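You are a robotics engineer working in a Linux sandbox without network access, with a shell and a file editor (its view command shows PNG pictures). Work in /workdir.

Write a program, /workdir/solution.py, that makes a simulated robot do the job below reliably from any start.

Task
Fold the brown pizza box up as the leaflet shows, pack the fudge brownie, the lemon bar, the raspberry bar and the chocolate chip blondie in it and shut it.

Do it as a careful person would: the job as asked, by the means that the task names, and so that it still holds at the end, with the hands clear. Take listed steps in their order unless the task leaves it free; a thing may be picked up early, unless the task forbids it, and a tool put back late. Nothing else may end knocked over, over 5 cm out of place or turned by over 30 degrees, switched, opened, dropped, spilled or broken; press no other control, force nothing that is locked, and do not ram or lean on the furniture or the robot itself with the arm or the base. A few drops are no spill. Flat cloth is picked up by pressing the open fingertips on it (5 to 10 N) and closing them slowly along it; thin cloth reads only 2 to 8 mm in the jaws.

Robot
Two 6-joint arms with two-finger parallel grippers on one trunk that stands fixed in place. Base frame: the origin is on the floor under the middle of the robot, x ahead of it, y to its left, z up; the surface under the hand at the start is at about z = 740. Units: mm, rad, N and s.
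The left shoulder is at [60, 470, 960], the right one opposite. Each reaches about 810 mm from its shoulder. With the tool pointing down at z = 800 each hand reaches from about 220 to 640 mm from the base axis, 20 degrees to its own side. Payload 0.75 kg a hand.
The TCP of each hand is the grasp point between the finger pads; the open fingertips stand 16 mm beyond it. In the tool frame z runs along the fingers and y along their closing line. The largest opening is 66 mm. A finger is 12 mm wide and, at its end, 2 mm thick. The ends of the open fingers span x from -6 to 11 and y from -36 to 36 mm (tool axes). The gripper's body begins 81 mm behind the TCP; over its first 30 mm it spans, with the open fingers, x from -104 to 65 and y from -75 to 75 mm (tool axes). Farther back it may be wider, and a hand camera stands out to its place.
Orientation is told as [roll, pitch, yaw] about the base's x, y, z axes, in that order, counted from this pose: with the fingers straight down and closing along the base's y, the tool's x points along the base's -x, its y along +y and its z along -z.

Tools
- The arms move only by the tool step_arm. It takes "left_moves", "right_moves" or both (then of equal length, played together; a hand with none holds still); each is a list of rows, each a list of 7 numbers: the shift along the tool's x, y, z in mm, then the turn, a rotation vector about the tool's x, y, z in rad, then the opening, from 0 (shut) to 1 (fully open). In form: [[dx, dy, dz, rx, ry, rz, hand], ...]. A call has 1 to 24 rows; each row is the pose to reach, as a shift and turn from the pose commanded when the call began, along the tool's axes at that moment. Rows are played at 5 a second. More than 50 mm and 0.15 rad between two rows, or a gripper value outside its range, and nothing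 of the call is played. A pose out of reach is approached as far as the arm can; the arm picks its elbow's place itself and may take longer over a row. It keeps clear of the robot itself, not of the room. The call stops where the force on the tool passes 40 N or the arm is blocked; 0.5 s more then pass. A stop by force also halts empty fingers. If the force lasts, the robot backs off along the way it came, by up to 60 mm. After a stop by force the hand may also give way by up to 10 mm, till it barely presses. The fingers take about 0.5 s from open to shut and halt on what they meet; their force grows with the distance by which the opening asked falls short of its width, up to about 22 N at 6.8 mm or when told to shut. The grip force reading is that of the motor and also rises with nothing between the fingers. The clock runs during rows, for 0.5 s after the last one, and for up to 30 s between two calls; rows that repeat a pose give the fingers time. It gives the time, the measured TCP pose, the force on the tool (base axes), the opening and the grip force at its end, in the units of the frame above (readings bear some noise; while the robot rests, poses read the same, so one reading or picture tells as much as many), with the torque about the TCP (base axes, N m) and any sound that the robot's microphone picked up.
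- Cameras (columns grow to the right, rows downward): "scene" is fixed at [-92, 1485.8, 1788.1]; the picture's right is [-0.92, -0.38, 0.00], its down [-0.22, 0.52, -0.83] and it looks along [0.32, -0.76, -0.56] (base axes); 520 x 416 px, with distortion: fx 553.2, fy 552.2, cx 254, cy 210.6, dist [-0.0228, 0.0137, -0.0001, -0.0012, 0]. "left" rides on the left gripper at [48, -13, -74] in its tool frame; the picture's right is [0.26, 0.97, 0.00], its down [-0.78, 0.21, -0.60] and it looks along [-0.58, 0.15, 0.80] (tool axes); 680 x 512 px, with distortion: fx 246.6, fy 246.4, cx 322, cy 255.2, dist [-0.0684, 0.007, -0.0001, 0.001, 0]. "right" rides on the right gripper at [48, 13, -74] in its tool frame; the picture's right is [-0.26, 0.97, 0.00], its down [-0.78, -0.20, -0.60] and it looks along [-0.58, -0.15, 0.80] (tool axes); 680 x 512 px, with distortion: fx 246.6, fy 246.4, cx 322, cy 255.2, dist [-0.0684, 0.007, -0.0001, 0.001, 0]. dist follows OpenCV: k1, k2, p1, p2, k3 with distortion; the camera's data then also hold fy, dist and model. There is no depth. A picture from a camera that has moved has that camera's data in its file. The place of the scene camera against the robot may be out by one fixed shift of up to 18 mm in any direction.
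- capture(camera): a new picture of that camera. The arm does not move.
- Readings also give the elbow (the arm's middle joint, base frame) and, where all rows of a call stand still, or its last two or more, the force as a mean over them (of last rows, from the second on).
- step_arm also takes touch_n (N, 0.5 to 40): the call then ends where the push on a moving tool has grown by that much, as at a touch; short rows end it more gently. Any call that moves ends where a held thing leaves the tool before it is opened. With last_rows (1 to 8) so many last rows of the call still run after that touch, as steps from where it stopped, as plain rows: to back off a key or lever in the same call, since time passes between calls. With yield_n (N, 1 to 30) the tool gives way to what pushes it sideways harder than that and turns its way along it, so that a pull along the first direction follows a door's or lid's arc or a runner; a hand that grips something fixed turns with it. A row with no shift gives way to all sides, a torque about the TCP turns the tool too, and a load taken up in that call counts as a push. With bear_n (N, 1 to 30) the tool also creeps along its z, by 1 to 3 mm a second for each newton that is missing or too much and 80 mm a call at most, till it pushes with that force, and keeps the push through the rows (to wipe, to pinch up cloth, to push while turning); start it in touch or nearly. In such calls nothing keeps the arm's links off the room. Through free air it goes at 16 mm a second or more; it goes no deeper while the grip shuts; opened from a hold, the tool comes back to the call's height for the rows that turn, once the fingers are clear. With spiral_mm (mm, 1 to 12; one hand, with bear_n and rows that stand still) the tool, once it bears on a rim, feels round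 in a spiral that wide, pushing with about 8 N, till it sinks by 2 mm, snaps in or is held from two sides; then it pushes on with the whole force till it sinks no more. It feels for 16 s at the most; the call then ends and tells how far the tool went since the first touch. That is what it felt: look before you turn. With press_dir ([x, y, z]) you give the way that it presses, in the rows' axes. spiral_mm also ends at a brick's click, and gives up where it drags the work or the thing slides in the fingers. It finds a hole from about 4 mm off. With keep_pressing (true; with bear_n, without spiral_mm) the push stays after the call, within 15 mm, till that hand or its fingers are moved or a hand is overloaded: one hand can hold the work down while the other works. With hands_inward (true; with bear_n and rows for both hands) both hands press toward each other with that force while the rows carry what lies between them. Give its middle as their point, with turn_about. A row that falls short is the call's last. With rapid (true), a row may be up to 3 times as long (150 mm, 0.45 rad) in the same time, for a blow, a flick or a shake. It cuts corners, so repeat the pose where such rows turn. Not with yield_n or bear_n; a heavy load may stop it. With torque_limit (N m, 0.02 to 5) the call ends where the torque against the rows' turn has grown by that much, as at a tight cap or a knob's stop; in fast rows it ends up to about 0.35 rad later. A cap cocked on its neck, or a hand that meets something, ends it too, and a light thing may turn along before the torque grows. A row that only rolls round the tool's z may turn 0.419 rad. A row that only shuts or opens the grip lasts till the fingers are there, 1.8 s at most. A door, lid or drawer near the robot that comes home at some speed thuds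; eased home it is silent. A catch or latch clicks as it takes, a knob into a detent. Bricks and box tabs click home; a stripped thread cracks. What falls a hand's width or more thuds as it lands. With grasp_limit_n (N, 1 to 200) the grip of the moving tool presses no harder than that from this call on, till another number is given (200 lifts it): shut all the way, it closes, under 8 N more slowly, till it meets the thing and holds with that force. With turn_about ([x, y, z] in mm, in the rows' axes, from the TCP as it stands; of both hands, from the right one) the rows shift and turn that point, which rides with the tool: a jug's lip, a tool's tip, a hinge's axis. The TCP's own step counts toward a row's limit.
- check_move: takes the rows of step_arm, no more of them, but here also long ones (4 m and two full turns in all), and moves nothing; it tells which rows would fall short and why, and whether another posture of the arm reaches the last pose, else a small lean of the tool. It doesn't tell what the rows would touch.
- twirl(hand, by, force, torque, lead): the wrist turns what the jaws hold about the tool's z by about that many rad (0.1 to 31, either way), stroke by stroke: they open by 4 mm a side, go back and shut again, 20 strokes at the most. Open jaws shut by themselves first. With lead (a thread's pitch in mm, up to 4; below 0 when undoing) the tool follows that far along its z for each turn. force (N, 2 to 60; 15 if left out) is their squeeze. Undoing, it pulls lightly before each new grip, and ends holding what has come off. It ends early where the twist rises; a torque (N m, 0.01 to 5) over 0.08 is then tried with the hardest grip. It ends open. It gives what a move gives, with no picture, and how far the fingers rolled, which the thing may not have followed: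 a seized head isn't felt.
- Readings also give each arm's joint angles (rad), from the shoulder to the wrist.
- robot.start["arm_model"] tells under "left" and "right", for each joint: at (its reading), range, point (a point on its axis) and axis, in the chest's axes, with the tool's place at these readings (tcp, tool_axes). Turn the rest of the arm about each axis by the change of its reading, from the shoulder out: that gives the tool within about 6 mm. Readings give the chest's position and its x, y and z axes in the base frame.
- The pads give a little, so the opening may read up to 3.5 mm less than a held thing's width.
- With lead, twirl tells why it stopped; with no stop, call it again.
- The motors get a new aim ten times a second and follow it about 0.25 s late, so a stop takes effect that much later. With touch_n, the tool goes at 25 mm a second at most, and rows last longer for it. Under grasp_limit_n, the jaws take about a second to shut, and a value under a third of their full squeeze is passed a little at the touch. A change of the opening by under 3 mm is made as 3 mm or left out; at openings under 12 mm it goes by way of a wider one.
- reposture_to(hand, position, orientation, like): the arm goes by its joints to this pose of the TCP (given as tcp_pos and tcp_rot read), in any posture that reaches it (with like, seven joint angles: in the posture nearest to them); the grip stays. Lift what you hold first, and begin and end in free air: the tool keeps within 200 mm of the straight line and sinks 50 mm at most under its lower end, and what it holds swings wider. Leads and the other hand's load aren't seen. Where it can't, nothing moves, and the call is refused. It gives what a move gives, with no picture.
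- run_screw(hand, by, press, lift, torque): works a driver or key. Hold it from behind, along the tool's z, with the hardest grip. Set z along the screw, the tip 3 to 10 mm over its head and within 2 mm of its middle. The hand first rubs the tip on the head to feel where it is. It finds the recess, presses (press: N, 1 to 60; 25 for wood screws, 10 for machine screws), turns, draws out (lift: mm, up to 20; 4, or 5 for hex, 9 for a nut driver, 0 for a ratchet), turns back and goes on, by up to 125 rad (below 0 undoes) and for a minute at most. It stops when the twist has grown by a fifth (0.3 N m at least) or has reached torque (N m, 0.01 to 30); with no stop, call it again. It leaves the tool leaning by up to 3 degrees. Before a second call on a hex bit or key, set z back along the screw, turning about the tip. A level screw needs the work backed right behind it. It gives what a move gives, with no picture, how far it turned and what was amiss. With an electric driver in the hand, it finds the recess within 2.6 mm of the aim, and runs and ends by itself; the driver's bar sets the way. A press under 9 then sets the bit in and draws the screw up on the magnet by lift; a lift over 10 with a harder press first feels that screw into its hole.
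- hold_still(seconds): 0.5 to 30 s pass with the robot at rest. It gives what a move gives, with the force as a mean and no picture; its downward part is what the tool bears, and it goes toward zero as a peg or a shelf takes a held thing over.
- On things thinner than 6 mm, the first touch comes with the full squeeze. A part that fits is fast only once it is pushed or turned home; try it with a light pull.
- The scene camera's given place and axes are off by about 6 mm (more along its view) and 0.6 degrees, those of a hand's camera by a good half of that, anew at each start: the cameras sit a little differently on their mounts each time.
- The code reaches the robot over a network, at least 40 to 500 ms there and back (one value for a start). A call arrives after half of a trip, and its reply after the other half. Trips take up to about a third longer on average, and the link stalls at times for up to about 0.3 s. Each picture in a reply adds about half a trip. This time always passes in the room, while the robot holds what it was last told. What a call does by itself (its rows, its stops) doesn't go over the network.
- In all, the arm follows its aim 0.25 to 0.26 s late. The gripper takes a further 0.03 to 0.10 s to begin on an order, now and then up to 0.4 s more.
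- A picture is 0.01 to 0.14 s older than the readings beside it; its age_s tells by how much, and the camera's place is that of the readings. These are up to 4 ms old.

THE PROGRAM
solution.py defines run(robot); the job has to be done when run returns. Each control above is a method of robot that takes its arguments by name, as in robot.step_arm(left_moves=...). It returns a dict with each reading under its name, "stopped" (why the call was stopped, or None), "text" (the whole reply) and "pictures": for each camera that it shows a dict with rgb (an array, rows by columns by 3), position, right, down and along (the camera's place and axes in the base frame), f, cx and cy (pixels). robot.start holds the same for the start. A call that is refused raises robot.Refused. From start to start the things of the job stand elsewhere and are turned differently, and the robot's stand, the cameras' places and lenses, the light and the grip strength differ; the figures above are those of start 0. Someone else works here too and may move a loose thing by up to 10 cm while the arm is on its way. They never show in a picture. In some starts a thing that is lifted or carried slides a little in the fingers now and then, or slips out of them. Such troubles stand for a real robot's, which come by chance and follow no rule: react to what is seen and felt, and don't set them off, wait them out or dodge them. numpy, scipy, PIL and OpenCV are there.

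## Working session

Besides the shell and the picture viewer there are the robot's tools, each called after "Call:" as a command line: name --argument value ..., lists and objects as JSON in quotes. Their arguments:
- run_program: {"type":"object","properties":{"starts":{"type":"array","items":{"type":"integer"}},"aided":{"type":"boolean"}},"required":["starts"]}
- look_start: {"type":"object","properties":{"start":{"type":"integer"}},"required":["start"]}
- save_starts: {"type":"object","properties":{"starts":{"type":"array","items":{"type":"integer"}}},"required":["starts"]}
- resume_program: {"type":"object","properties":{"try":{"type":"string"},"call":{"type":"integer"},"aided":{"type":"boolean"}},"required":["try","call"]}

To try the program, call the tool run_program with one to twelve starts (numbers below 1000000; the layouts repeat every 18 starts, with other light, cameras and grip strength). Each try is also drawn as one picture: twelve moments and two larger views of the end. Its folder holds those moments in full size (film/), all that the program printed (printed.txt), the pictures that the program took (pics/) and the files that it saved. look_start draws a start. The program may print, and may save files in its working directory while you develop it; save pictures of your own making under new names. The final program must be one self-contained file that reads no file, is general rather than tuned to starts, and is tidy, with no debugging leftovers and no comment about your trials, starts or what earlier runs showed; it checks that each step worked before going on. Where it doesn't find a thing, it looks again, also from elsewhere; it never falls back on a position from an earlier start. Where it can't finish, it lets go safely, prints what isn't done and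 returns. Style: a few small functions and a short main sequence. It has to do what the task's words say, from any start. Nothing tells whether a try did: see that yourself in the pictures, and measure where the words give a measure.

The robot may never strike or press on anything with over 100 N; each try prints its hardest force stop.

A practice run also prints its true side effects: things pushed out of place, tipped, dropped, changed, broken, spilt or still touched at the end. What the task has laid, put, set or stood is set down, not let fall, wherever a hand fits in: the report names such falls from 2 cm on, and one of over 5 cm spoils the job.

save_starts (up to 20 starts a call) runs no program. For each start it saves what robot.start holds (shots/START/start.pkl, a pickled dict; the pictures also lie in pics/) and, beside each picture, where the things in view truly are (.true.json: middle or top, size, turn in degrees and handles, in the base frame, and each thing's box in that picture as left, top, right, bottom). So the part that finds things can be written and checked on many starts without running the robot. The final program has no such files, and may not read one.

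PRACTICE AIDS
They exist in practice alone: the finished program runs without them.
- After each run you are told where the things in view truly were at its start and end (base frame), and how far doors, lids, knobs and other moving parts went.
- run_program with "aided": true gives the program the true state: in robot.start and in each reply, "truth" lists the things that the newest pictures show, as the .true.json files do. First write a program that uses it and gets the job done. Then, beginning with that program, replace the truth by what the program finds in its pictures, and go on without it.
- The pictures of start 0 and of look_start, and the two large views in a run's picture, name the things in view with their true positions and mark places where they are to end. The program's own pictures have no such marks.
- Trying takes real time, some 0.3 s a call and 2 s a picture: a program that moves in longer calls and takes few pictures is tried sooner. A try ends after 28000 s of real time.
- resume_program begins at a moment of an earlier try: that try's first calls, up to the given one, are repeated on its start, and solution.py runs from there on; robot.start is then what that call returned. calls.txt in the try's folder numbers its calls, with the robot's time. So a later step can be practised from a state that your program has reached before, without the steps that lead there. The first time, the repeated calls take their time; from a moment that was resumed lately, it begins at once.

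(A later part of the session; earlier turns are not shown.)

```bash
cd /workdir && cat src/lid.py
```

```text
# ---------------------------------------------------------------- the back wall and the lid
PIN = leaning(70, 60)
PINNED = np.array([-91.4, -35, 54.5])
FRONT_TIP = (0, -30.5, TIP)


def lid_point(back, lid, along, flap=0, on_flap=0):
    """A point just off the outside of the lid, or of its flap, for these crease angles."""
    last = back + lid + flap
    return np.r_[0, along_chain(96.7, [(53, back), (along, back + lid), (on_flap, last), (1.5, last - 90)])]


def pitched(tilt):
    """Tool axes with the fingers one above the other, leaning toward the lid, or the front for a tilt below 0."""
    return axes([0, sin(tilt), -cos(tilt)], Y)


def lid_needs(left, right):
    return [(right, PINNED, PIN[:, 2]), (right, (0, -76, 52), pitched(52)[:, 2]), (right, (0, -88, 72), pitched(66)[:, 2]),
            (left, (-30, 240, 20), -Z), (left, (40, -40, 10), -Z)]


def pin_wall(right, box):
    """Hold the box down by the top of its left wall, with the side of the shut fingers."""
    def over(height):
        return box.base @ at(PINNED + height * Z, PIN, (15, 0, 0))

    right.go(right.T, 0)
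    right.travel(over(70) @ pose(-40 * Z))
    right.go(over(8), step=14)
    right.go(over(0), step=3)
    for weight in (8, 15, 18):
        right.press([(over(-1), 0)] * 3, -weight * Z, (15, 0, 0))
    trace(right, 'pin')  #D


def lift_by_wing(left, box):
    """Lift the lid by its left wing, which breaks the back crease."""
    def holding(back, height=0):
        point = along_chain(96.7, [(143, back), (29, back + 90)])
        return box.base @ at([-83, *point] + height * Z, turn(X, back / 2) @ turn(Y, 5) @ axes(-Z, X), (0, 0, 8))

    left.go(left.T, 40)
    left.travel(holding(0, 80))
    left.go(holding(0), step=12)
    left.go(holding(0), 0, rest=6, grasp_limit_n=8)
    left.follow([(holding(back), 0) for back in steps(0, 72, 18)])
    trace(left, 'lifted')  #D
    left.robot.hold_still(seconds=10)
    left.follow([(holding(back), 0) for back in steps(72, 36, 9)])
    left.go(left.T, 26, rest=2)
    left.go(left.T @ pose(-80 * Z), step=14)
    box.expect('back', 22, 12)
    box.expect('lid', 0, 3)


def push_lid(left, box):
    """Push the lid's far edge over till the back wall stands and the lid's crease gives."""
    def behind(back, lid):
        edge = lid_point(back, lid, 183)
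        return box.base @ at(edge + (0, max(9, 2.5 - 22 * cos(back + lid) / sin(back + lid)), -22), pitched(0))

    def sweep(*keys):
        for start, end in zip(keys, keys[1:]):
            left.follow([(behind(*key), 0) for key in steps(start, end, 14)])
            trace(left, f'b{end[0]}')  #D

    first = box['back'], box['lid']
    ready = pose(45 * box.base[:3, 1]) @ behind(*first)
    left.rise(TABLE + 300 - left.T[2, 3], 0, 40)
    left.travel(pose((TABLE + 300 - ready[2, 3]) * Z) @ ready)
    left.go(ready)
    sweep(first, (60, 4), (90, 10), (90, 38))
    left.robot.hold_still(seconds=10)
    sweep((90, 38), (80, 15), (32, 10))
    left.rise(150)
    box.expect('back', 42, 10)
    box.expect('lid', 17, 8)


def raise_lid(left, right, box):
    """Fold the back wall and the lid up as far as they stay by themselves."""
    for _ in range(3):
        make_room(left, box, lid_needs(left, right))
        look(left, box, [-40, 120, 0], -X, 150)
        pin_wall(right, box)
        if box['back'] < 15:
            lift_by_wing(left, box)
            look(left, box, [0, 130, 0], -X, 230)
        if box['back'] > 15:
            push_lid(left, box)
        let_up(right)
        watch(right, box)
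        look(left, box, [0, 0, 0], -Y, 240)
        if box['back'] > 29:
            return
    raise Trouble('the back wall does not stay up')


def astride(box, back, lid):
    """The left jaws over the lid's crease, one fingertip on the lid and the other behind the back wall."""
    tilt = np.interp(back + lid, (60, 118, 140, 156, 170, 180), (58, 50, 44, 36, 27, 22))
    return box.base @ at(lid_point(back, lid, 50), pitched(-tilt), FRONT_TIP), 57


def prongs(box, y, z, before=44, below=53):
    """The right jaws from the front, the upper fingertip at (y, z) and the lower one so far before and below it."""
    tilt, gap = heading((before, below)), np.hypot(before, below) - 3
    return box.base @ at([0, y, z], pitched(tilt), (2, gap / 2 + 3, TIP)), gap


def poke(box, y, z):
    """The shut right fingers from the front."""
    return box.base @ at([0, y, z], pitched(52)), 0


def steer(paths):
    """Play the hands' paths pose by pose, and keep them at their true heights under load."""
    for poses in zip(*paths.values()):
        play({arm: [goal] * 2 for arm, goal in zip(paths, poses)})
        for arm in paths:
            arm.trim_height()
        trace(arm, 's')  #D


def likeliest(views, box, states):
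    """Of these angles for back wall, lid and flap, take those that best explain where the pictures show card."""
    def cover(state):
        for name, angle in zip(('back', 'lid', 'flap'), state):
            box.expect(name, angle, 7)
        frames = BLANK.frames(box.base, box.angles)
        return sum(view.cover(frames) * norm(view.T[:3, 3] - box.base[:3, 3]) ** 2 for view in views)

    print('   ', sorted([(round(cover(s) / 1e7), s) for s in states], reverse=True)[:7])  #D
    best = max(states, key=cover)
    cover(best)
    return best


def tip_lid(left, right, box):
    """Tip the lid most of the way over with the left hand, while the right one keeps the box from sliding."""
    right.travel(poke(box, -150, 110)[0])
    right.go(*poke(box, -125, 42))
    right.go(*poke(box, -101, 42), step=8)
    away, first = box.base[:3, 1], (box['back'], box['lid'])
    start, gap = astride(box, *first)
    left.rise(TABLE + 320 - left.T[2, 3], gap, 40)
    left.travel(pose(box.point(0, 330, 320), start[:3, :3]))
    left.go(pose(100 * away + 70 * Z) @ start, step=30)
    left.go(pose(15 * away) @ start, step=14)
    keys = [first, *[(back, max(lid, first[1])) for back, lid in ((70, 22), (90, 28), (90, 55))]]
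    for start, end in zip(keys, keys[1:]):
        left.follow([astride(box, *key) for key in steps(start, end, 8)])
    box.expect('back', 46, 12)
    box.expect('lid', 24, 12)


def bend_flap(left, right, box, slope, lead):
    """Catch the flap with the upper right fingertip, and bend it in till the lower one meets the front wall.
    The left hand backs the box, and holds the lid down by so many degrees more than usual."""
    def on_flap(lid, flap=slope):
        return lid_point(90, lid, 182, flap, 31)[1:]

    def squeeze(force):
        left.load(-force * box.base[:3, 1] - 4 * Z, FRONT_TIP)
        right.load(force * box.base[:3, 1])

    squeeze(0)
    steer({left: [astride(box, 90, lid + lead) for lid in (57, 59, 60, 60)]})
    if left.force[2] > 15:
        raise Trouble('a wing has come down on a side wall')
    right.go(*poke(box, -100, 42), step=8)
    trace(left, 'tipped')  #D
    right.go(*poke(box, -150, 60), step=14)
    right.go(*prongs(box, *on_flap(48) + (-70, 10)))
    right.go(*prongs(box, *on_flap(48)), step=14)
    right.follow([prongs(box, *on_flap(lid)) for lid in steps(48, 67, 10)])
    trace(right, 'caught')  #D
    squeeze(4)
    steer({right: [prongs(box, *on_flap(67.5, flap), *apart) for flap, *apart in steps((slope, 44, 53), (85, 21, 54), 4)],
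           left: [astride(box, 90, lid + lead) for lid in steps(59, 63, 4)]})
    trace(right, 'bent')  #D
    for y, force, lid in ((-80, 7, 64), (-77, 10, 65.5), (-76, 13, 66)):
        squeeze(force)
        steer({right: [prongs(box, y, 95, 21, 56)], left: [astride(box, 90, lid + lead)]})
    trace(right, 'in')  #D


def tuck_flap(left, right, box):
    """Bend the flap in, try again where the fingertip has slipped over its crease or its edge, and take it down inside."""
    slope, lead = np.clip(box['flap'], 45, 66), 0
    for tries_left in (2, 1, 0):
        bend_flap(left, right, box, slope, lead)
        lid = likeliest([right.view()], box, [(90, lid, flap) for lid in range(54, 82) for flap in (55, 105)])[1]
        if 63 < lid < 75 or not tries_left:
            break
        lead += np.clip(67 - lid, -5, 6)
        left.load(-4 * Z, FRONT_TIP)
        right.load()
        right.go(*prongs(box, -165, 100, 30, 50), step=10)
        right.go(*poke(box, -150, 45))
    keys = steps((67, -76, 95, 21), (81, -80.5, 60, 16.5), 6)
    steer({right: [prongs(box, y, z, before, z - 40) for _, y, z, before in keys],
           left: [astride(box, 90, lid + lead / 2) for lid, *_ in keys]})
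    trace(right, 'down')  #D
    left.load(-4 * Z, FRONT_TIP)
    right.load()
    play({right: [prongs(box, y, z, 16.5, 22) for y, z in steps((-82, 62), (-110, 71), 7)],
          left: [astride(box, 90, lid + lead / 2) for lid in steps(81, 84, 7)]})
    trace(right, 'off')  #D
    right.go(*prongs(box, -165, 80, 30, 30), step=14)


def press_lid(left, right, box):
    """Press the lid's front home and hold it there till the creases have set.

    If it stays high, the flap stands on a bar; the lid is let up a little, so that the flap springs forward.
    """
    right.go(*poke(box, -135, 125))
    right.go(*poke(box, -72, 110))
    for tries_left in (3, 2, 1, 0):
        right.go(*poke(box, -72, 56), step=6)
        right.press([poke(box, -72, 51)] * 3, -3 * Z)
        height = right.true.tool(right.q_read)[2, 3] - TABLE
        trace(right, f'press{height:.0f}')  #D
        if height < 67 or not tries_left:
            break
        left.load()
        right.load()
        left.go(*astride(box, 90, 77), step=4)
        right.go(*poke(box, -72, 92), step=6, rest=4)
        trace(right, 'up')  #D
        left.go(*astride(box, 90, 84), step=4)
    right.robot.hold_still(seconds=25)
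    left.load()
    left.go(left.T @ pose(-50 * Z), 66, step=6)
    left.rise(190)
    right.load()
    right.go(*poke(box, -72, 64), step=2)
    trace(right, 'eased')  #D
    right.go(*poke(box, -150, 160))


def is_shut(left, right, box):
    """Whether the lid stays down when left alone."""
    watch(right, box)
    left.robot.hold_still(seconds=10)
    for name, angle, spread in (('back', 85, 12), ('lid', 80, 30), ('flap', 80, 15)):
        box.expect(name, angle, spread)
    look(left, box, [0, -30, 0], -Y, 275)
    shut, ajar = (90, 91, 87), (88, 80, 90)
    sprung = [(back, lid, flap) for back in range(40, 91, 10) for lid in range(40, 81, 8) for flap in (10, 35, 60)]
    return likeliest([left.view(), right.view()], box, [shut, ajar] + sprung) == shut


def close_box(left, right, box):
    """Shut the lid, and see that it stays shut with its flap inside."""
    for _ in range(3):
        make_room(left, box, lid_needs(left, right)[1:])
        take_wall(left, box, -1)
        watch(right, box)
        look(left, box, [0, -30, 0], -Y, 275)
        mark('ready')  #D
        tip_lid(left, right, box)
        tuck_flap(left, right, box)
        press_lid(left, right, box)
        if is_shut(left, right, box):
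            return
    raise Trouble('the lid does not stay shut')


def fold_lid_flaps(left, right, box):
    """Crease the lid's wings and flap while it still lies flat; the flap less, so that it will wedge the lid shut."""
    for side in ('right', 'left'):
        crease(left, box, side + ' wing', 45, 88, 162)
    crease(left, box, 'flap', 46, 48, 118)
```

```bash
cd /workdir && cat src/hands.py
```

```text
# ---------------------------------------------------------------- what the hands do to card
SIDES = {-1: 'left', 1: 'right'}
HANDLES = np.array([(0, 35, CARD), (70, 35, CARD), (55, -150, CARD), (-55, -150, CARD), (105, 230, CARD), (-55, 230, CARD)])


class Jaws:
    """Poses for jaws that close across a line on the box: x outward from the line, z up from the table."""

    def __init__(self, arm, box, point, out):
        self.frame = box.base @ pose(point, np.c_[out, np.cross(Z, out), Z])
        self.out, self.along = self.frame[:3, 0], self.frame[:3, 1]
        self.flip = -1 if cos(heading(self.along) - arm.away(self.frame[:3, 3])) > 0 else 1

    def tip(self, gap):
        """The outer fingertip in the tool's frame; the inner one for a gap below 0."""
        return np.array([0, self.flip * gap / 2, TIP])

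    def outer(self, x, z, tilt=0, gap=0):
        """The outer fingertip at (x, z), the hand leaning inward by tilt."""
        return self.frame @ at([x, 0, z], turn(-Y, tilt) @ axes(-Z, self.flip * X), self.tip(gap))

    def inner(self, x, z, tilt, gap):
        return self.outer(x, z, tilt, -gap)

    def inner_x(self, T, gap):
        return xf(inv(self.frame) @ T, self.tip(-gap))[0]

    def tilt(self, T):
        return heading((-T[2, 2], T[:3, 2] @ self.out))


def steps(start, end, count):
    return np.linspace(start, end, count + 1)[1:]


def watch(right, box):
    """Put the right hand where it sees the box from the front, out of the left hand's way."""
    middle = np.r_[np.clip(box.base[:2, 3], (380, 130), (460, 280)), TABLE]
    right.travel(at(middle + (-60, -340, 230), leaning(42, 80, 15)))
    right.go(right.T, 66, grasp_limit_n=200)


def look(arm, box, point, out, height=115):
    """Find the box from above a point of it, and again from higher up if need be. Gives the jaws' poses there."""
    for lift in (0, 90, 170):
        T = arm.drawn_in(Jaws(arm, box, point, out).outer(10, height + lift))
        if not arm.joints_for([on_way for on_way, _ in arm.line(T)]):
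            arm.rise(max(T[2, 3] + 50 - arm.T[2, 3], 0), step=40)
            arm.travel(arm.drawn_in(pose(50 * Z) @ T))
        arm.go(T, 66, step=40, grasp_limit_n=200)
        views = [a.view() for a in (arm, arm.other) if a.gap > 60]
        before = box.base[:3, 3]
        if box.locate(views):
            compare(box, views)  #D
            if norm(box.base[:3, 3] - before) < 50:
                return Jaws(arm, box, point, out)
        else: compare(box, views, 'LOST')  #D
    raise Trouble('the box is not where it can be seen')


def land(arm, jaws, x, gap, weight, nudge=0):
    """Set the outer fingertip on the table at x and lean till the inner one bears too. Gives that tilt and height."""
    tilt = -4.
    arm.go(jaws.outer(x + nudge, 90, tilt, gap), gap)
    arm.travel(arm.T)
    arm.go(jaws.outer(x + nudge, 8, tilt, gap), step=14)
    if nudge:
        arm.follow(arm.line(jaws.outer(x + nudge, 2, tilt, gap), step=3))
        arm.go(jaws.outer(x, 1.5, tilt, gap), step=3)
    arm.go(jaws.outer(x, -1, tilt, gap), step=4)
    for share in (0.6, 1, 1):
        arm.press([(jaws.outer(x, -0.5, tilt, gap), gap)] * 2, -share * weight * Z, jaws.tip(20))
    while tilt < -1.5 and arm.moment @ jaws.along < 0.004 * arm.force[2]:
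        tilt += 0.3
        arm.press([(jaws.outer(x, -0.5, tilt, gap), gap)] * 2, -weight * Z)
    return tilt, -0.5 - gap * sin(tilt)


def towed(base, handle, spot):
    """The poses of the flat blank while one point of it is drawn to its place at a spot and the rest trails behind."""
    start, goal, lever = xf(base, handle), xf(spot, handle), handle - HANDLES[0]
    poses, count = [base], int(norm(goal - start) / 8) + 1
    for place in steps(start, goal, count):
        R = poses[-1][:3, :3]
        spin = np.cross(R @ lever, goal - start)[2] / count / (lever @ lever + 175 ** 2)
        poses.append(at(place, turn(Z, np.degrees(spin)) @ R, handle))
    return np.array(poses)


def drag(arm, box, spot):
    """Slide the flat blank toward a spot with both fingertips pressed on it: on its floor, or near an end to turn it."""
    def bother(handle):
        poses = towed(box.base, handle, spot)[[0, -1]]
        strain = arm.strain(spread(poses, [handle])[:, 0], -Z[None]).sum()
        return apart(poses[1:], spot)[0] / 20 + box.room.crowding(box, poses[1:])[0] + strain + (handle[0] != 0)

    handle = min(HANDLES, key=bother)
    land(arm, look(arm, box, handle, -Y), 33, 66, 14)
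    poses, pull = towed(box.base, handle, spot), unit((xf(spot, handle) - box.point(*handle)) * (1, 1, 0))
    path = [(pose(6 * pull) @ T @ inv(box.base) @ arm.T, 66) for T in poses]
    for first in range(0, len(path), 6):
        arm.press(path[first:first + 6], -14 * Z + 5.6 * pull)
    print('   towed', handle, poses[-1][:2, 3], round(heading(poses[-1][:3, 0]), 1))  #D
    box.base = poses[-1]
    let_up(arm)


def let_up(arm):
    arm.load(-3 * Z)
    arm.go(arm.T, rest=1)
    arm.rise()


def take_wall(arm, box, sx, spot=None):
    """Grip a side wall, which sets it upright, and slide the box by it to a spot.

    A loose wall is leant in, since it springs back; a locked one a little out, to leave room for the lid's wing.
    """
    jaws = look(arm, box, [sx * 91.4, 35, 0], sx * X)
    x, z, tilt = (0.7, 32, -1) if box['front'] > 85 else (-2, 24, 5)
    arm.go(jaws.outer(4, 75), 50)
    arm.travel(arm.T)
    arm.go(jaws.outer(4, z), step=12)
    arm.go(jaws.outer(x, z, tilt), 0, rest=6, grasp_limit_n=8)
    arm.go(arm.T, rest=4, grasp_limit_n=16)
    if spot is not None:
        goal = spot @ inv(box.base) @ arm.T
        arm.follow([(between(arm.T, goal, t), 0) for t in steps(0, 1, 2 * len(arm.line(goal)))])
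        box.base = spot
    trace(arm, 'wall')  #D
    arm.go(arm.T, 30, rest=1)
    arm.rise(70)
    box.expect(SIDES[sx], 88, 5)


def plan_move(arm, box, touches, shove):
    """Where to slide the box for these touches: (bother left, bother saved, spot, wall to take it by or 0)."""
    plans = []
    for sx in [sx for sx, side in SIDES.items() if box[side] > 65] or [0]:
        grip = (arm, (sx * 91.4, 35, 24), -Z)
        spot, left, saved = box.room.best_spot(box, touches + [grip], shove, 0 if sx else 2.5)
        plans.append((left + arm.strain(box.point(*grip[1])[None], -Z[None])[0], saved, spot, sx))
    return min(plans, key=lambda plan: plan[0])


def make_room(arm, box, touches, shove=pose()):
    """Slide the box to where these touches are in easy reach and nothing is in the way."""
    for _ in range(6):
        left, saved, spot, sx = plan_move(arm, box, touches, shove)
        if saved >= 1.5: print(f'   plan {left:.1f} {saved:.1f}', spot[:2, 3], round(heading(spot[:3, 0])), sx)  #D
        if saved < 1.5:
            break
        take_wall(arm, box, sx, spot) if sx else drag(arm, box, spot)
        look(arm, box, [sx * 91.4, 35, 0], sx * X if sx else -Y)
    box.spot = box.base


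def pry(arm, jaws, tilt, z, angle, end, least):
    """Pinch a low panel between its edge and the pinned inner fingertip and tip it up.

    The blank is pushed along a little as the hand leans, which keeps the edge on the outer finger.
    Gives the inner fingertip's place, the tilt, and whether the panel has folded between the jaws.
    """
    def pinch():
        arm.press([(arm.T, max(least, arm.gap - 18))] * 5, -26 * Z, grasp_limit_n=6)
        for _ in range(2):
            rock(tilt + 0.35, 4)

    def rock(to, rows, squeeze=14):
        nonlocal tilt
        x = jaws.inner_x(arm.T, arm.gap)
        keys = steps((x, tilt), (x - 0.3 * max(to - tilt, 0) - (squeeze > 0 > tilt), to), rows)
        path = [(jaws.inner(u, z, a, arm.gap), max(least, arm.gap - squeeze)) for u, a in keys]
        arm.press(path, -26 * Z - squeeze / 4 * jaws.out, jaws.tip(-60), grasp_limit_n=7.5)
        tilt = to

    if angle < 3:  # Lifted a hair, the edge stays up by a millimetre, and the finger gets a deeper hold.
        level, wide = tilt, arm.gap
        pinch()
        rock(level + 2.3, 3)
        arm.press([(arm.T, arm.opening)] * 3 + [(arm.T, min(wide + 3, 66))] * 4, -15 * Z)
        rock(level - 0.2, 3, 0)
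    pinch()
    width = arm.gap
    stiff = [(a, 1) for a in np.arange(9, 20, 1.5)] if angle < 6 else [(15, 5)]
    for to, rows in [(2.5, 4), (7.5, 4), *stiff, (24, 6), (36, 9), (end, 7)]:
        rock(to, rows)
        if to in (7.5, 24, end) or arm.gap < width - 11: trace(arm, f'a{tilt:.0f}')  #D
        if arm.gap < width - 11:
            break
    return jaws.inner_x(arm.T, arm.gap), tilt, arm.gap < width - 11 and angle + tilt > 29


def ease_off(arm, jaws, x, z, tilt):
    """Take the weight off the inner fingertip, since it digs in as the jaws open, and let the panel back."""
    arm.force_trim = max(arm.force_trim, 0)
    arm.press([(arm.T, arm.opening)] * 3, -18 * Z, jaws.tip(-60))
    arm.press([(arm.T, arm.gap if arm.gap > arm.opening + 6 else arm.opening)] * 3, -11 * Z, jaws.tip(-60))
    trace(arm, 'u')  #D
    for _ in range(4):
        keys = steps((jaws.tilt(arm.T), arm.gap), (tilt, 66), 5 + int(66 - arm.gap) // 8)
        arm.press([(jaws.inner(x, z, a, g), g) for a, g in keys], -12 * Z, jaws.tip(-60))
        if not arm.stopped:
            break


def stroke(arm, box, jaws, width, angle, peak, wait, apex=None):
    """Bend a panel once toward `peak` degrees, the inner fingertip pinning the card inside its crease."""
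    reach = apex or width * cos(angle) + CARD / 2 * sin(angle)
    pin = min(63 - reach, 8 if apex else width - 3 if angle > 12 else 12)
    gap, rest = min(66, reach + pin + 4), 180 - peak
    end = 35 if pin > 45 else 40 if pin > 30 else 38 if apex and angle > 15 else 46
    if peak > 90 + end:
        least = (pin * sin(rest) + CARD / 2 * (1 - cos(rest))) / sin(end + rest)
    else:
        least = (pin - width * cos(rest)) * cos(end) + width * sin(rest) * sin(end) + 1
    nudge = 14 + max(0, 52 * cos(angle + box['top'] + box['inner'])) if apex else 0
    tilt, z = land(arm, jaws, reach - 4 if apex else gap - pin, gap, 26 if angle < 40 else 18, nudge)
    x = first = jaws.inner_x(arm.T, gap)
    folded = angle > 40
    if not folded:
        x, tilt, folded = pry(arm, jaws, tilt, z, angle, end, least)
    if folded:
        half = max(tilt, 0.8 * end), 0.75 * arm.gap + 0.25 * least
        for key in (half, *steps(half, (end, least), 2)):
            if arm.stopped:  # Some push is left in the arm then.
                arm.force_trim = max(arm.force_trim, 0) + 6
            path = [(jaws.inner(x, z, a, g), g) for a, g in steps((jaws.tilt(arm.T), arm.gap), key, 6)]
            arm.press(path, -20 * Z, jaws.tip(-60), grasp_limit_n=14)
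            trace(arm, f'f{key[0]:.0f}')  #D
        arm.robot.hold_still(seconds=wait)
    ease_off(arm, jaws, x, z, 25 if folded else min(tilt, 36))
    trace(arm, 'o')  #D
    slid = min(x - first + gap - reach - pin, 0) * jaws.out
    back = np.r_[(box.spot - box.base)[:2, 3], 0] - slid
    back *= 50 / max(norm(back), 50)
    if norm(back) > 8:
        arm.press(arm.line(pose(back) @ arm.T, step=7), -12 * Z + 5 * unit(back), jaws.tip(-60))
        slid = slid + back
    box.base = pose(slid) @ box.base
    if apex and angle > 15:
        arm.load(-3 * Z)
        arm.go(arm.T, rest=1)
        arm.load()
        arm.go(arm.T @ pose(-100 * Z), step=10)
    else:
        let_up(arm)


def front_reach(box):
    """How far the front wall's top stands out from its crease."""
    return 53.2 * cos(box['front']) + max(0, 6.6 * cos(box['front'] + box['top'])) + CARD / 2


def crease_needs(arm, point, out, width):
    """The touches of a stroke, and how it shoves the box along."""
    leans = [(arm, point - 20 * out + CARD * Z, sin(tilt) * out - cos(tilt) * Z) for tilt in (29, 46)]
    return [(arm, point + (width + 4) * out, -Z), *leans], pose(-20 * out)


def crease(arm, box, name, width, goal, peak):
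    """Work a crease till its panel stays up at the goal by itself, or near it after further strokes."""
    k = BLANK.names.index(name)
    point, out = np.r_[BLANK.outlines[k][:2].mean(0), 0], np.cross(Z, BLANK.axis[k])
    for tries in range(16):
        if not tries or box.drift > 20:
            make_room(arm, box, *crease_needs(arm, point, out, width))
        jaws = look(arm, box, point, out)
        angle = box[name] + (box['top'] if name == 'inner' else 0)
        if name == 'front' and box['inner'] + box['top'] < 62:
            raise Trouble('the inner wall has come unfolded')
        if angle > goal:
            return
        if box.drift > 20:
            continue
        apex = front_reach(box) if name == 'front' else None
        wait = 0.5 if name == 'flap' or angle < 40 and peak > 150 else 25
        stroke(arm, box, jaws, width, angle, peak, wait, apex)
        goal -= 4 * (angle > 60)
        box.expect(name, 55, 30)
        if name in ('inner', 'front'):
            box.expect('top', 4, 1)
        for other, spread in (('inner', 28), ('left', 8), ('right', 8)) if name == 'front' else ():
            box.expect(other, spread=spread)
        for ear in (' front ear', ' back ear') if name in SIDES.values() and angle > 40 else ():
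            box.expect(name + ear, -12, 15)
    raise Trouble(f'the {name} crease does not stay folded')


def fold_sides(left, right, box):
    """Fold up both side walls, first the one that is easier to get at."""
    def bother(sx):
        return plan_move(left, box, *crease_needs(left, sx * 91.4 * X, sx * X, 53))[0]

    for sx in sorted(SIDES, key=bother):
        crease(left, box, SIDES[sx], 53, 84, 162)


def fold_ear(arm, box, sx, sy):
    """Pin the floor with one fingertip in a corner and sweep the ear round with the other.

    A back ear has to stay well in, or the back wall would jam under it.
    """
    name = SIDES[sx] + (' front ear' if sy < 0 else ' back ear')
    pin = np.array([sx * 76.4, sy * 62.3, CARD])
    for tries in range(6):
        make_room(arm, box, [(arm, pin, -Z), (arm, (sx * 110, sy * 120, CARD), -Z)], at(pin, turn(Z, 7 * sx * sy), pin))
        look(arm, box, [sx * 60, sy * 80, 0], sy * Y, 130)
        if box[name] > (62 if sy < 0 else 82 - tries):
            return
        flip = Jaws(arm, box, pin, sy * Y).flip

        def held(swing, gap, z=-0.5):
            out = np.array([-sx * cos(swing), -sy * sin(swing), 0])
            return box.base @ at(pin + z * Z, turn(np.cross(out, Z), 5) @ axes(-Z, flip * out), (0, -flip * gap / 2, TIP))

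        def sweep(keys):
            for start, end in zip(keys, keys[1:]):
                arm.press([(held(*key), key[1]) for key in steps(start, end, 5)], -16 * Z, (0, -20 * flip, TIP))
                if end[0] in (-85, -46, -120): trace(arm, f'e{-end[0]}')  #D

        arm.travel(held(-146, 66, 90))
        arm.go(held(-146, 66, 8), step=14)
        arm.go(held(-146, 66, -1), step=4)
        for _ in range(2):
            arm.press([(held(-146, 66), 66)] * 2, -16 * Z, (0, -20 * flip, TIP))
        sweep([(-146, 66), (-128, 66), (-110, 60), (-85, 45), (-65, 28), (-46, 15), (-35, 3.5)])
        trace(arm, 'in')  #D
        arm.robot.hold_still(seconds=30)
        sweep([(-35, arm.gap + 3), (-48, 20), (-62, 30), (-85, 46), (-120, 60)])
        arm.rise(80)
        box.expect(name, 70, 30)
        box.expect(name.split()[0], 76)
    raise Trouble(f'the {name} does not stay folded')


def fold_ears(left, right, box):
    for sy in (-1, 1):
        for sx in SIDES:
            fold_ear(left, box, sx, sy)
```

```bash
cd /workdir && cat src/bars.py src/room.py src/job.py
```

```text
# ---------------------------------------------------------------- the bars
# The colour of each one's top against the table's: log(red / green), log(green / blue), log(green).
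BARS = {'fudge brownie': (0.33, 0.15, -1.15), 'lemon bar': (0.08, 0.84, 0),
        'raspberry bar': (0.98, -0.11, -1.3), 'chocolate chip blondie': (0.23, 0.51, -0.25)}
# The same for card and for the table, each in light and in shade.
GROUNDS = [(0.18, 0.29, -0.35), (0.22, 0.31, -1.2), (0, 0, 0), (0, 0, -1.2)]
SLOTS = [(36, -31), (-36, -31), (36, 44), (-36, 44)]
BAR, BAR_TOP, BAR_GRIP = np.array([64, 42]), TABLE + 22.5, TABLE + 8


def cells(low, high, size, z):
    return np.mgrid[low[0]:high[0]:size, low[1]:high[1]:size, z:z + 1].T[0].swapaxes(0, 1)


def tints(views, grid, blur):
    logs = np.log(cv2.medianBlur((from_above(views, grid, 16).clip(0, 1.27) * 200).astype(np.uint8), blur) / 200 + 0.04)
    return np.dstack([-np.diff(logs), logs[..., 1]])


def fit_rectangle(like, grid, yaws):
    """Where a bar's top fits a map of likeness best: (share that fits, middle, heading of its long side)."""
    like, size = like.astype(np.float32), grid[1, 0, 0] - grid[0, 0, 0]
    around, fits = cells((-48, -48), (48.1, 48.1), size, 0), []
    for yaw in yaws:
        outside = (abs(around @ turn(Z, yaw))[..., :2] - BAR / 2).max(2)
        top = np.clip(0.5 - outside / size, 0, 1)
        ring = (1 - top) * (outside < 6)
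        score = cv2.filter2D(like, -1, top / top.sum() - 0.7 * ring / ring.sum(), borderType=cv2.BORDER_CONSTANT)
        fits.append((score.max(), grid.reshape(-1, 3)[score.argmax()], yaw))
    return max(fits, key=lambda fit: fit[0])


def find_bar(views, name, low, high):
    """A bar's middle and the heading of its long side, between two corners; None if it is not seen there."""
    grid = cells(low, high, 2, BAR_TOP)
    apart = norm((tints(views, grid, 5)[:, :, None] - np.array([*BARS.values(), *GROUNDS])) * (1, 1, 0.2), axis=3)
    like = (apart.argmin(2) == list(BARS).index(name)) & (apart.min(2) < 0.33)
    share, middle, yaw = fit_rectangle(like, grid, range(0, 180, 10))
    rough = share  #D
    if share < 0.55:
        print('rough', name, round(share, 2), middle)  #D
        return None
    grid = cells(middle - 60, middle + 61, 1, BAR_TOP)
    tint = tints(views, grid, 7)
    colour = np.median(tint[48:73, 48:73], (0, 1))
    like = np.exp(-(((tint - colour) / (0.06 + 0.12 * colour[0], 0.06 + 0.1 * abs(colour[1]), 0.25)) ** 2).sum(2) ** 2 / 4)
    share, middle, yaw = fit_rectangle(like, grid, yaw + np.arange(-12, 13, 1.5))
    bar_seen(name, middle, yaw, rough, share)  #D
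    return (middle, yaw) if share > 0.42 else None


def overlook(left, right, box, relay, round_):
    """Pictures from above of the box and of the table beside it, from other places in each round."""
    shift, views = 40 * np.array([sin(140 * round_), cos(140 * round_), 0]), []
    for arm, place in ((right, (500, -140, 1000)), (right, (440, -330, 1000)), (left, relay + (-30, 20, 220)), (left, box.point(-20, 20, 270))):
        arm.travel(arm.drawn_in(at(place + shift, leaning(32, arm.away(place + shift), 160))))
        arm.go(arm.T, 66, grasp_limit_n=200)
        views.append(arm.view())
    if not box.locate(views[2:]):
        look(left, box, [0, 0, 0], -Y, 240)
    else: compare(box, views)  #D
    return views


def gripping(middle, toward, tilt, height=0):
    return at([*middle[:2], BAR_GRIP + 11 * sin(tilt) + height], leaning(tilt, toward))


def best_grip(arm, middle, yaw, tilts):
    """The easiest way to take a bar across its short side: (strain, heading, tilt)."""
    toward = yaw if cos(yaw - arm.away(middle)) > 0 else yaw + 180
    strains = [arm.strain(np.r_[middle[:2], TABLE + 20][None], leaning(tilt, toward)[None, :, 2])[0] + tilt / 200 for tilt in tilts]
    return min(strains), toward, tilts[np.argmin(strains)]


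def close_gently(arm):
    """Close on a bar without denting it. Tells whether it is held.

    Under a force limit the jaws close in steps of 3 mm, and they jerk after a step that ends in a mere touch.
    So they start from just one step short of a light hold.
    """
    asked = start = BAR[1] + 1.35
    for wide in range(49, 55):
        arm.go(arm.T, wide, rest=1)
        arm.go(arm.T, asked, rest=1)
        TR.append(f'{arm.gap:.1f}')  #D
        if abs(arm.gap - start) < 0.42:
            break
        asked = np.clip(asked + (start - arm.gap) / 2, start - 0.5, start + 0.5)
    arm.go(arm.T, 0, rest=4, grasp_limit_n=1)
    trace(arm, f'grip{arm.gap:.1f}/{arm.squeeze:.1f}')  #D
    return 30 < arm.gap < start + 1


def pick(arm, name, middle, toward, tilt):
    """Take a bar, looking again from close by. Tells whether it is held."""
    arm.travel(gripping(middle, toward, tilt, 40) @ pose(-85 * Z))
    for _ in range(3):
        arm.go(gripping(middle, toward, tilt) @ pose(-95 * Z), 66, step=30)
        found = find_bar([arm.view()], name, middle - 90, middle + 90)
        if not found or norm((found[0] - middle)[:2]) > 30:
            return False
        shift, middle, toward = norm((found[0] - middle)[:2]), found[0], toward + (found[1] - toward + 90) % 180 - 90
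        if shift < 8:
            break
    arm.go(gripping(middle, toward, tilt) @ pose(-30 * Z), 64)
    arm.go(gripping(middle, toward, tilt), step=6)
    held = close_gently(arm)
    if not held:
        release(arm)
    return held


def release(arm):
    arm.go(arm.T, min(max(arm.gap + 12, 52), 66), rest=4)
    arm.go(arm.T @ pose(-100 * Z), step=14, grasp_limit_n=200)


def carry(arm, goal, height):
    """Carry the held bar at this height over a goal and set it down there, unless it slips out on the way."""
    if not arm.joints_for([pose(height * Z) @ between(arm.T, goal, t) for t in np.linspace(0, 1, 9)] + [goal]):
        release(arm)
        raise Trouble(f'the {arm.hand} hand cannot carry the bar that far')
    for T, step in ((pose(height * Z) @ arm.T, 10), (pose(height * Z) @ goal, 18), (pose(6 * Z) @ goal, 10), (goal, 3)):
        stopped = arm.go(T, step=step)['stopped']
        if step == 3 or stopped: trace(arm, 'carry')  #D
        if stopped:
            break
    release(arm)


def best_relay(left, passer, spots, free, tilt):
    """Of spots with so much room round them, the best for passing a bar to the left hand: (bother, middle, heading)."""
    bother = ((56 - free).clip(0) / 5) ** 2 + left.strain(spots + 20 * Z, -Z[None]) + spots[:, 1] / 200
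    bother += ((325 - spots[:, 0]).clip(0) / 15) ** 2
    totals = {toward: bother + passer.strain(spots + 20 * Z, leaning(tilt, toward)[None, :, 2])
              for toward in ((-80, -60, -40) if passer is left else (20, 40, 60, 80))}
    toward = min(totals, key=lambda toward: totals[toward].min())
    return totals[toward].min(), spots[totals[toward].argmin()], toward


def bare_spots(views, box):
    """Spots on the table before the box, and how much bare room each one has now."""
    grid = cells((box.room.edge, -200), (600, 260), 2, TABLE + 2)
    tint = tints(views, grid, 3)
    bare = (abs(tint[..., :2]).max(2) < 0.15) & (tint[..., 2] > -1.2)
    bare &= tint[..., 2] > cv2.morphologyEx(tint[..., 2], cv2.MORPH_CLOSE, square(7)) - 0.2
    free = 2 * cv2.distanceTransform(np.pad(bare, 1).astype(np.uint8), cv2.DIST_L2, 5)[1:-1:4, 1:-1:4].ravel()
    spots = grid[::4, ::4].reshape(-1, 3)
    return spots, np.minimum(free, (abs(xf(inv(box.base), spots))[:, :2] - 112).max(1))


def is_packed(box, middle, yaw):
    """Whether a bar lies on the floor clear of where the wings and the flap come down."""
    corners = middle + BAR / 2 * [(1, 1), (1, -1), (-1, 1), (-1, -1)] @ turn(Z, yaw).T[:2]
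    return abs(xf(inv(box.base), corners)[:, :2] - 2 * Y[:2]).max() < 80


def pass_over(views, left, right, box, name, place):
    """Bring a bar within the left hand's easy reach. Gives its new place, or None if it was not held."""
    spots = bare_spots(views, box)
    plans = [(arm, best_grip(arm, *place, [tilt]), best_relay(left, arm, *spots, tilt))
             for arm in (right, left) for tilt in (0, 8, 14, 20, 26, 32, 38)]
    arm, (_, toward, tilt), (_, *there) = min(plans, key=lambda plan: plan[1][0] + plan[2][0] + (plan[0] is left))
    print('   pass', arm.hand, name, toward, tilt, there)  #D
    resting, held = arm.T, pick(arm, name, place[0], toward, tilt)
    if held:
        carry(arm, gripping(*there, tilt, -1), 32)
    arm.rise(60)
    arm.travel(resting)
    return there if held else None


def put_in(left, box, name, place, slot):
    _, toward, tilt = best_grip(left, *place, (0, 8, 15))
    if pick(left, name, place[0], toward, tilt):
        carry(left, gripping(box.point(*slot, 0), box.yaw - 90, tilt, -2.5), 62)
    left.rise(60)


def pack_bars(left, right, box):
    """Bring the bars into the box one by one, going each time by what is seen."""
    def strain(place):
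        return best_grip(left, *place, (0, 8, 15))[0]

    spots = box.room.CELLS[::2, ::2].reshape(-1, 3)
    relay = best_relay(left, right, spots, np.minimum(box.room.clearance(spots), spots[:, 0] - box.room.edge) - 6, 26)[1]
    box.room.keep_free(relay, 66)
    make_room(left, box, [(left, (*slot, 10), -Z) for slot in SLOTS])
    box.spread[:] = 0.2
    for round_ in range(20):
        views = overlook(left, right, box, relay, round_)
        places = {name: find_bar(views, name, (box.room.edge - 30, -420), (780, 420)) for name in BARS}
        seen = {name: place for name, place in places.items() if place}
        loose = [name for name in seen if not is_packed(box, *seen[name])]
        if len(seen) == len(BARS) and not loose:
            return
        if loose and (len(seen) == len(BARS) or round_ % 3 == 2):
            name = min(loose, key=lambda name: strain(seen[name]))
            others = [place[0] for other, place in seen.items() if other != name]
            slot = max(SLOTS, key=lambda slot: min([norm(box.point(*slot, 22) - other) for other in others] + [68]))
            place = seen[name] if strain(seen[name]) < 3 else pass_over(views, left, right, box, name, seen[name])
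            if place:
                put_in(left, box, name, place, slot)
        if round_ > 9: raise Trouble('rounds')  #D
    raise Trouble('not all the bars are in the box')


# ---------------------------------------------------------------- room to work in
def from_above(views, points, bias=4):
    """The colours of points (rows, columns, 3), mostly from the pictures that look straight down on them."""
    total, colour = 1e-15, 0
    for view in views:
        pixels, rays = view.pixels(points), unit(points - view.T[:3, 3])
        weight = (rays[..., 2:] ** bias) * ((view.read(view.clear, pixels) > 0.99) & (rays @ view.T[:3, 2] > 0.3))[..., None]
        total = total + weight
        colour = colour + weight * np.stack([view.read(view.rgb[..., k], pixels) for k in range(3)], -1)
    return (colour / total).astype(np.float32)


def square(size):
    return np.ones((size, size), np.uint8)


def spread(spots, points, shift=1):
    return np.einsum('sij,nj->sni', spots[:, :3, :3], points) + shift * spots[:, None, :3, 3]


def apart(spots, base):
    """How far the blank's two ends, lying at each spot, are from where they are at this pose."""
    return norm((spots - base) @ np.transpose([(0, -200, 0, 1), (0, 350, 0, 1)]), axis=1).mean(1)


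class Room:
    """The table's front edge, and how far each place is from the things that stand about."""

    CELLS = np.mgrid[100:800:4, -500:900:4, TABLE:TABLE + 1].T[0].swapaxes(0, 1)

    def __init__(self, views, box):
        colour = from_above(views, self.CELLS)
        green = colour[..., 1]
        bare = (colour.min(2) > 0.8 * colour.max(2)) & (green > 0.72)
        bare &= green > 0.9 * cv2.morphologyEx(green, cv2.MORPH_CLOSE, square(5))
        card = BLANK.flat_panel(xf(inv(box.base), self.CELLS).reshape(-1, 3)).reshape(bare.shape) >= 0
        card = cv2.dilate(card.astype(np.uint8), square(5)) > 0
        x = self.CELLS[..., 0]
        ahead = ~card & (abs(self.CELLS[..., 1] - 200) < 400)
        self.edge = x[np.argmax((bare & ahead).sum(1) > 0.7 * ahead.sum(1)), 0]
        taken = (~bare & ~card & (x > self.edge + 24)).astype(np.uint8)
        _, label, stats, _ = cv2.connectedComponentsWithStats(taken)
        taken = cv2.morphologyEx(taken * (stats[label, cv2.CC_STAT_AREA] > 8), cv2.MORPH_CLOSE, square(9))
        taken |= np.maximum.accumulate(taken * (x > 500))
        self.gaps = 4 * (cv2.distanceTransform(1 - taken, cv2.DIST_L2, 5) - cv2.distanceTransform(taken, cv2.DIST_L2, 5))

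    def clearance(self, points):
        cells = (points[..., :2] - self.CELLS[0, 0, :2]) / 4
        return map_coordinates(self.gaps, [cells[..., 0], cells[..., 1]], order=1, mode='nearest')

    def keep_free(self, point, radius):
        self.gaps = np.minimum(self.gaps, norm((self.CELLS - point)[..., :2], axis=2) - radius)

    def crowding(self, box, spots, shove=pose()):
        """How badly the card, lying at each spot and shoved along, crowds the things around it."""
        card = placed(BLANK.frames(np.eye(4), box.angles), BLANK.owner, BLANK.point)[BLANK.crease < 0][::3]
        card = card[card[:, 2] < 70]
        return (14 - self.clearance(spread(spots, np.r_[card, xf(shove, card)])).min(1)).clip(0) ** 2 / 64

    def best_spot(self, box, touches, shove, turning):
        """The best spot near the box for touches (arm, tip, pointing), and how much bother it has and saves.
        To turn the box at all adds the bother `turning`."""
        spots = np.array([box.base] + [on_table(x, y, yaw) for x in range(320, 541, 10) for y in range(60, 341, 10)
                                       for yaw in [box.yaw, *range(-30, 31, 5)]])
        bother = self.crowding(box, spots, shove) + apart(spots, box.base) / 150
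        bother += turning * (abs(spots[:, 1, 0] - box.base[1, 0]) > 0.001)
        for arm, tip, pointing in touches:
            tips = spread(spots, [tip])[:, 0]
            bother += arm.strain(tips, spread(spots, [pointing], 0)[:, 0])
            if tip[2] < 1:
                bother += (np.maximum(22 - self.clearance(tips), self.edge + 20 - tips[:, 0]).clip(0) / 5) ** 2
        for k in bother.argsort()[:60]:
            way = self.crowding(box, np.array([between(box.base, spots[k], t) for t in np.linspace(0, 1, 6)]))
            bother[k] += way.max() - max(way[0], way[-1])
        return spots[bother.argmin()], bother.min(), bother[0] - bother.min()


# ---------------------------------------------------------------- the job
def find_box(left, right, box):
    box.room = Room(survey((left, right), box), box)
    gauge(box)  #D
    watch(right, box)


JOB = [('find the box', find_box), ('fold up the sides', fold_sides), ('turn in the ears', fold_ears),
       ('crease the front', crease_front), ('lock the front wall', lock_front),
       ('fold in the wings and the flap', fold_lid_flaps), ('raise the back wall', raise_lid),
       ('pack the bars', pack_bars), ('shut the lid', close_box)]


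def stand_clear(left, right, box):
    """Let go, and take both hands up and away from the box."""
    for arm in (left, right):
        arm.q = arm.q_read
        with suppress(Trouble, arm.robot.Refused):
            arm.load()
            arm.go(arm.T, 66, rest=2, grasp_limit_n=200)
            arm.rise(max(TABLE + 280 - arm.T[2, 3], 0))
    with suppress(Trouble, right.robot.Refused):
        watch(right, box)


def attempt(step, left, right, box):
    """Do a step, and start it afresh if it goes wrong. Tells whether it is done."""
    for _ in range(3):
        try:
            step(left, right, box)
            mark(step.__name__)  #D
            return True
        except (Trouble, left.robot.Refused) as trouble:
            flush()  #D
            print(f'Trouble: {trouble}.')
            stand_clear(left, right, box)
            if S.setdefault('troubles', []).append(1) or len(S['troubles']) >= PATIENCE: break  #D
    return False


def run(robot):
    left, right, box = Arm(robot, 'left'), Arm(robot, 'right'), Box()
    left.other, right.other = right, left
    for done, (_, step) in enumerate(JOB):
        if not attempt(step, left, right, box):
            print('Not done:', ', '.join(name for name, _ in JOB[done:]))
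            return
    print('The box is folded, packed and shut.')
```

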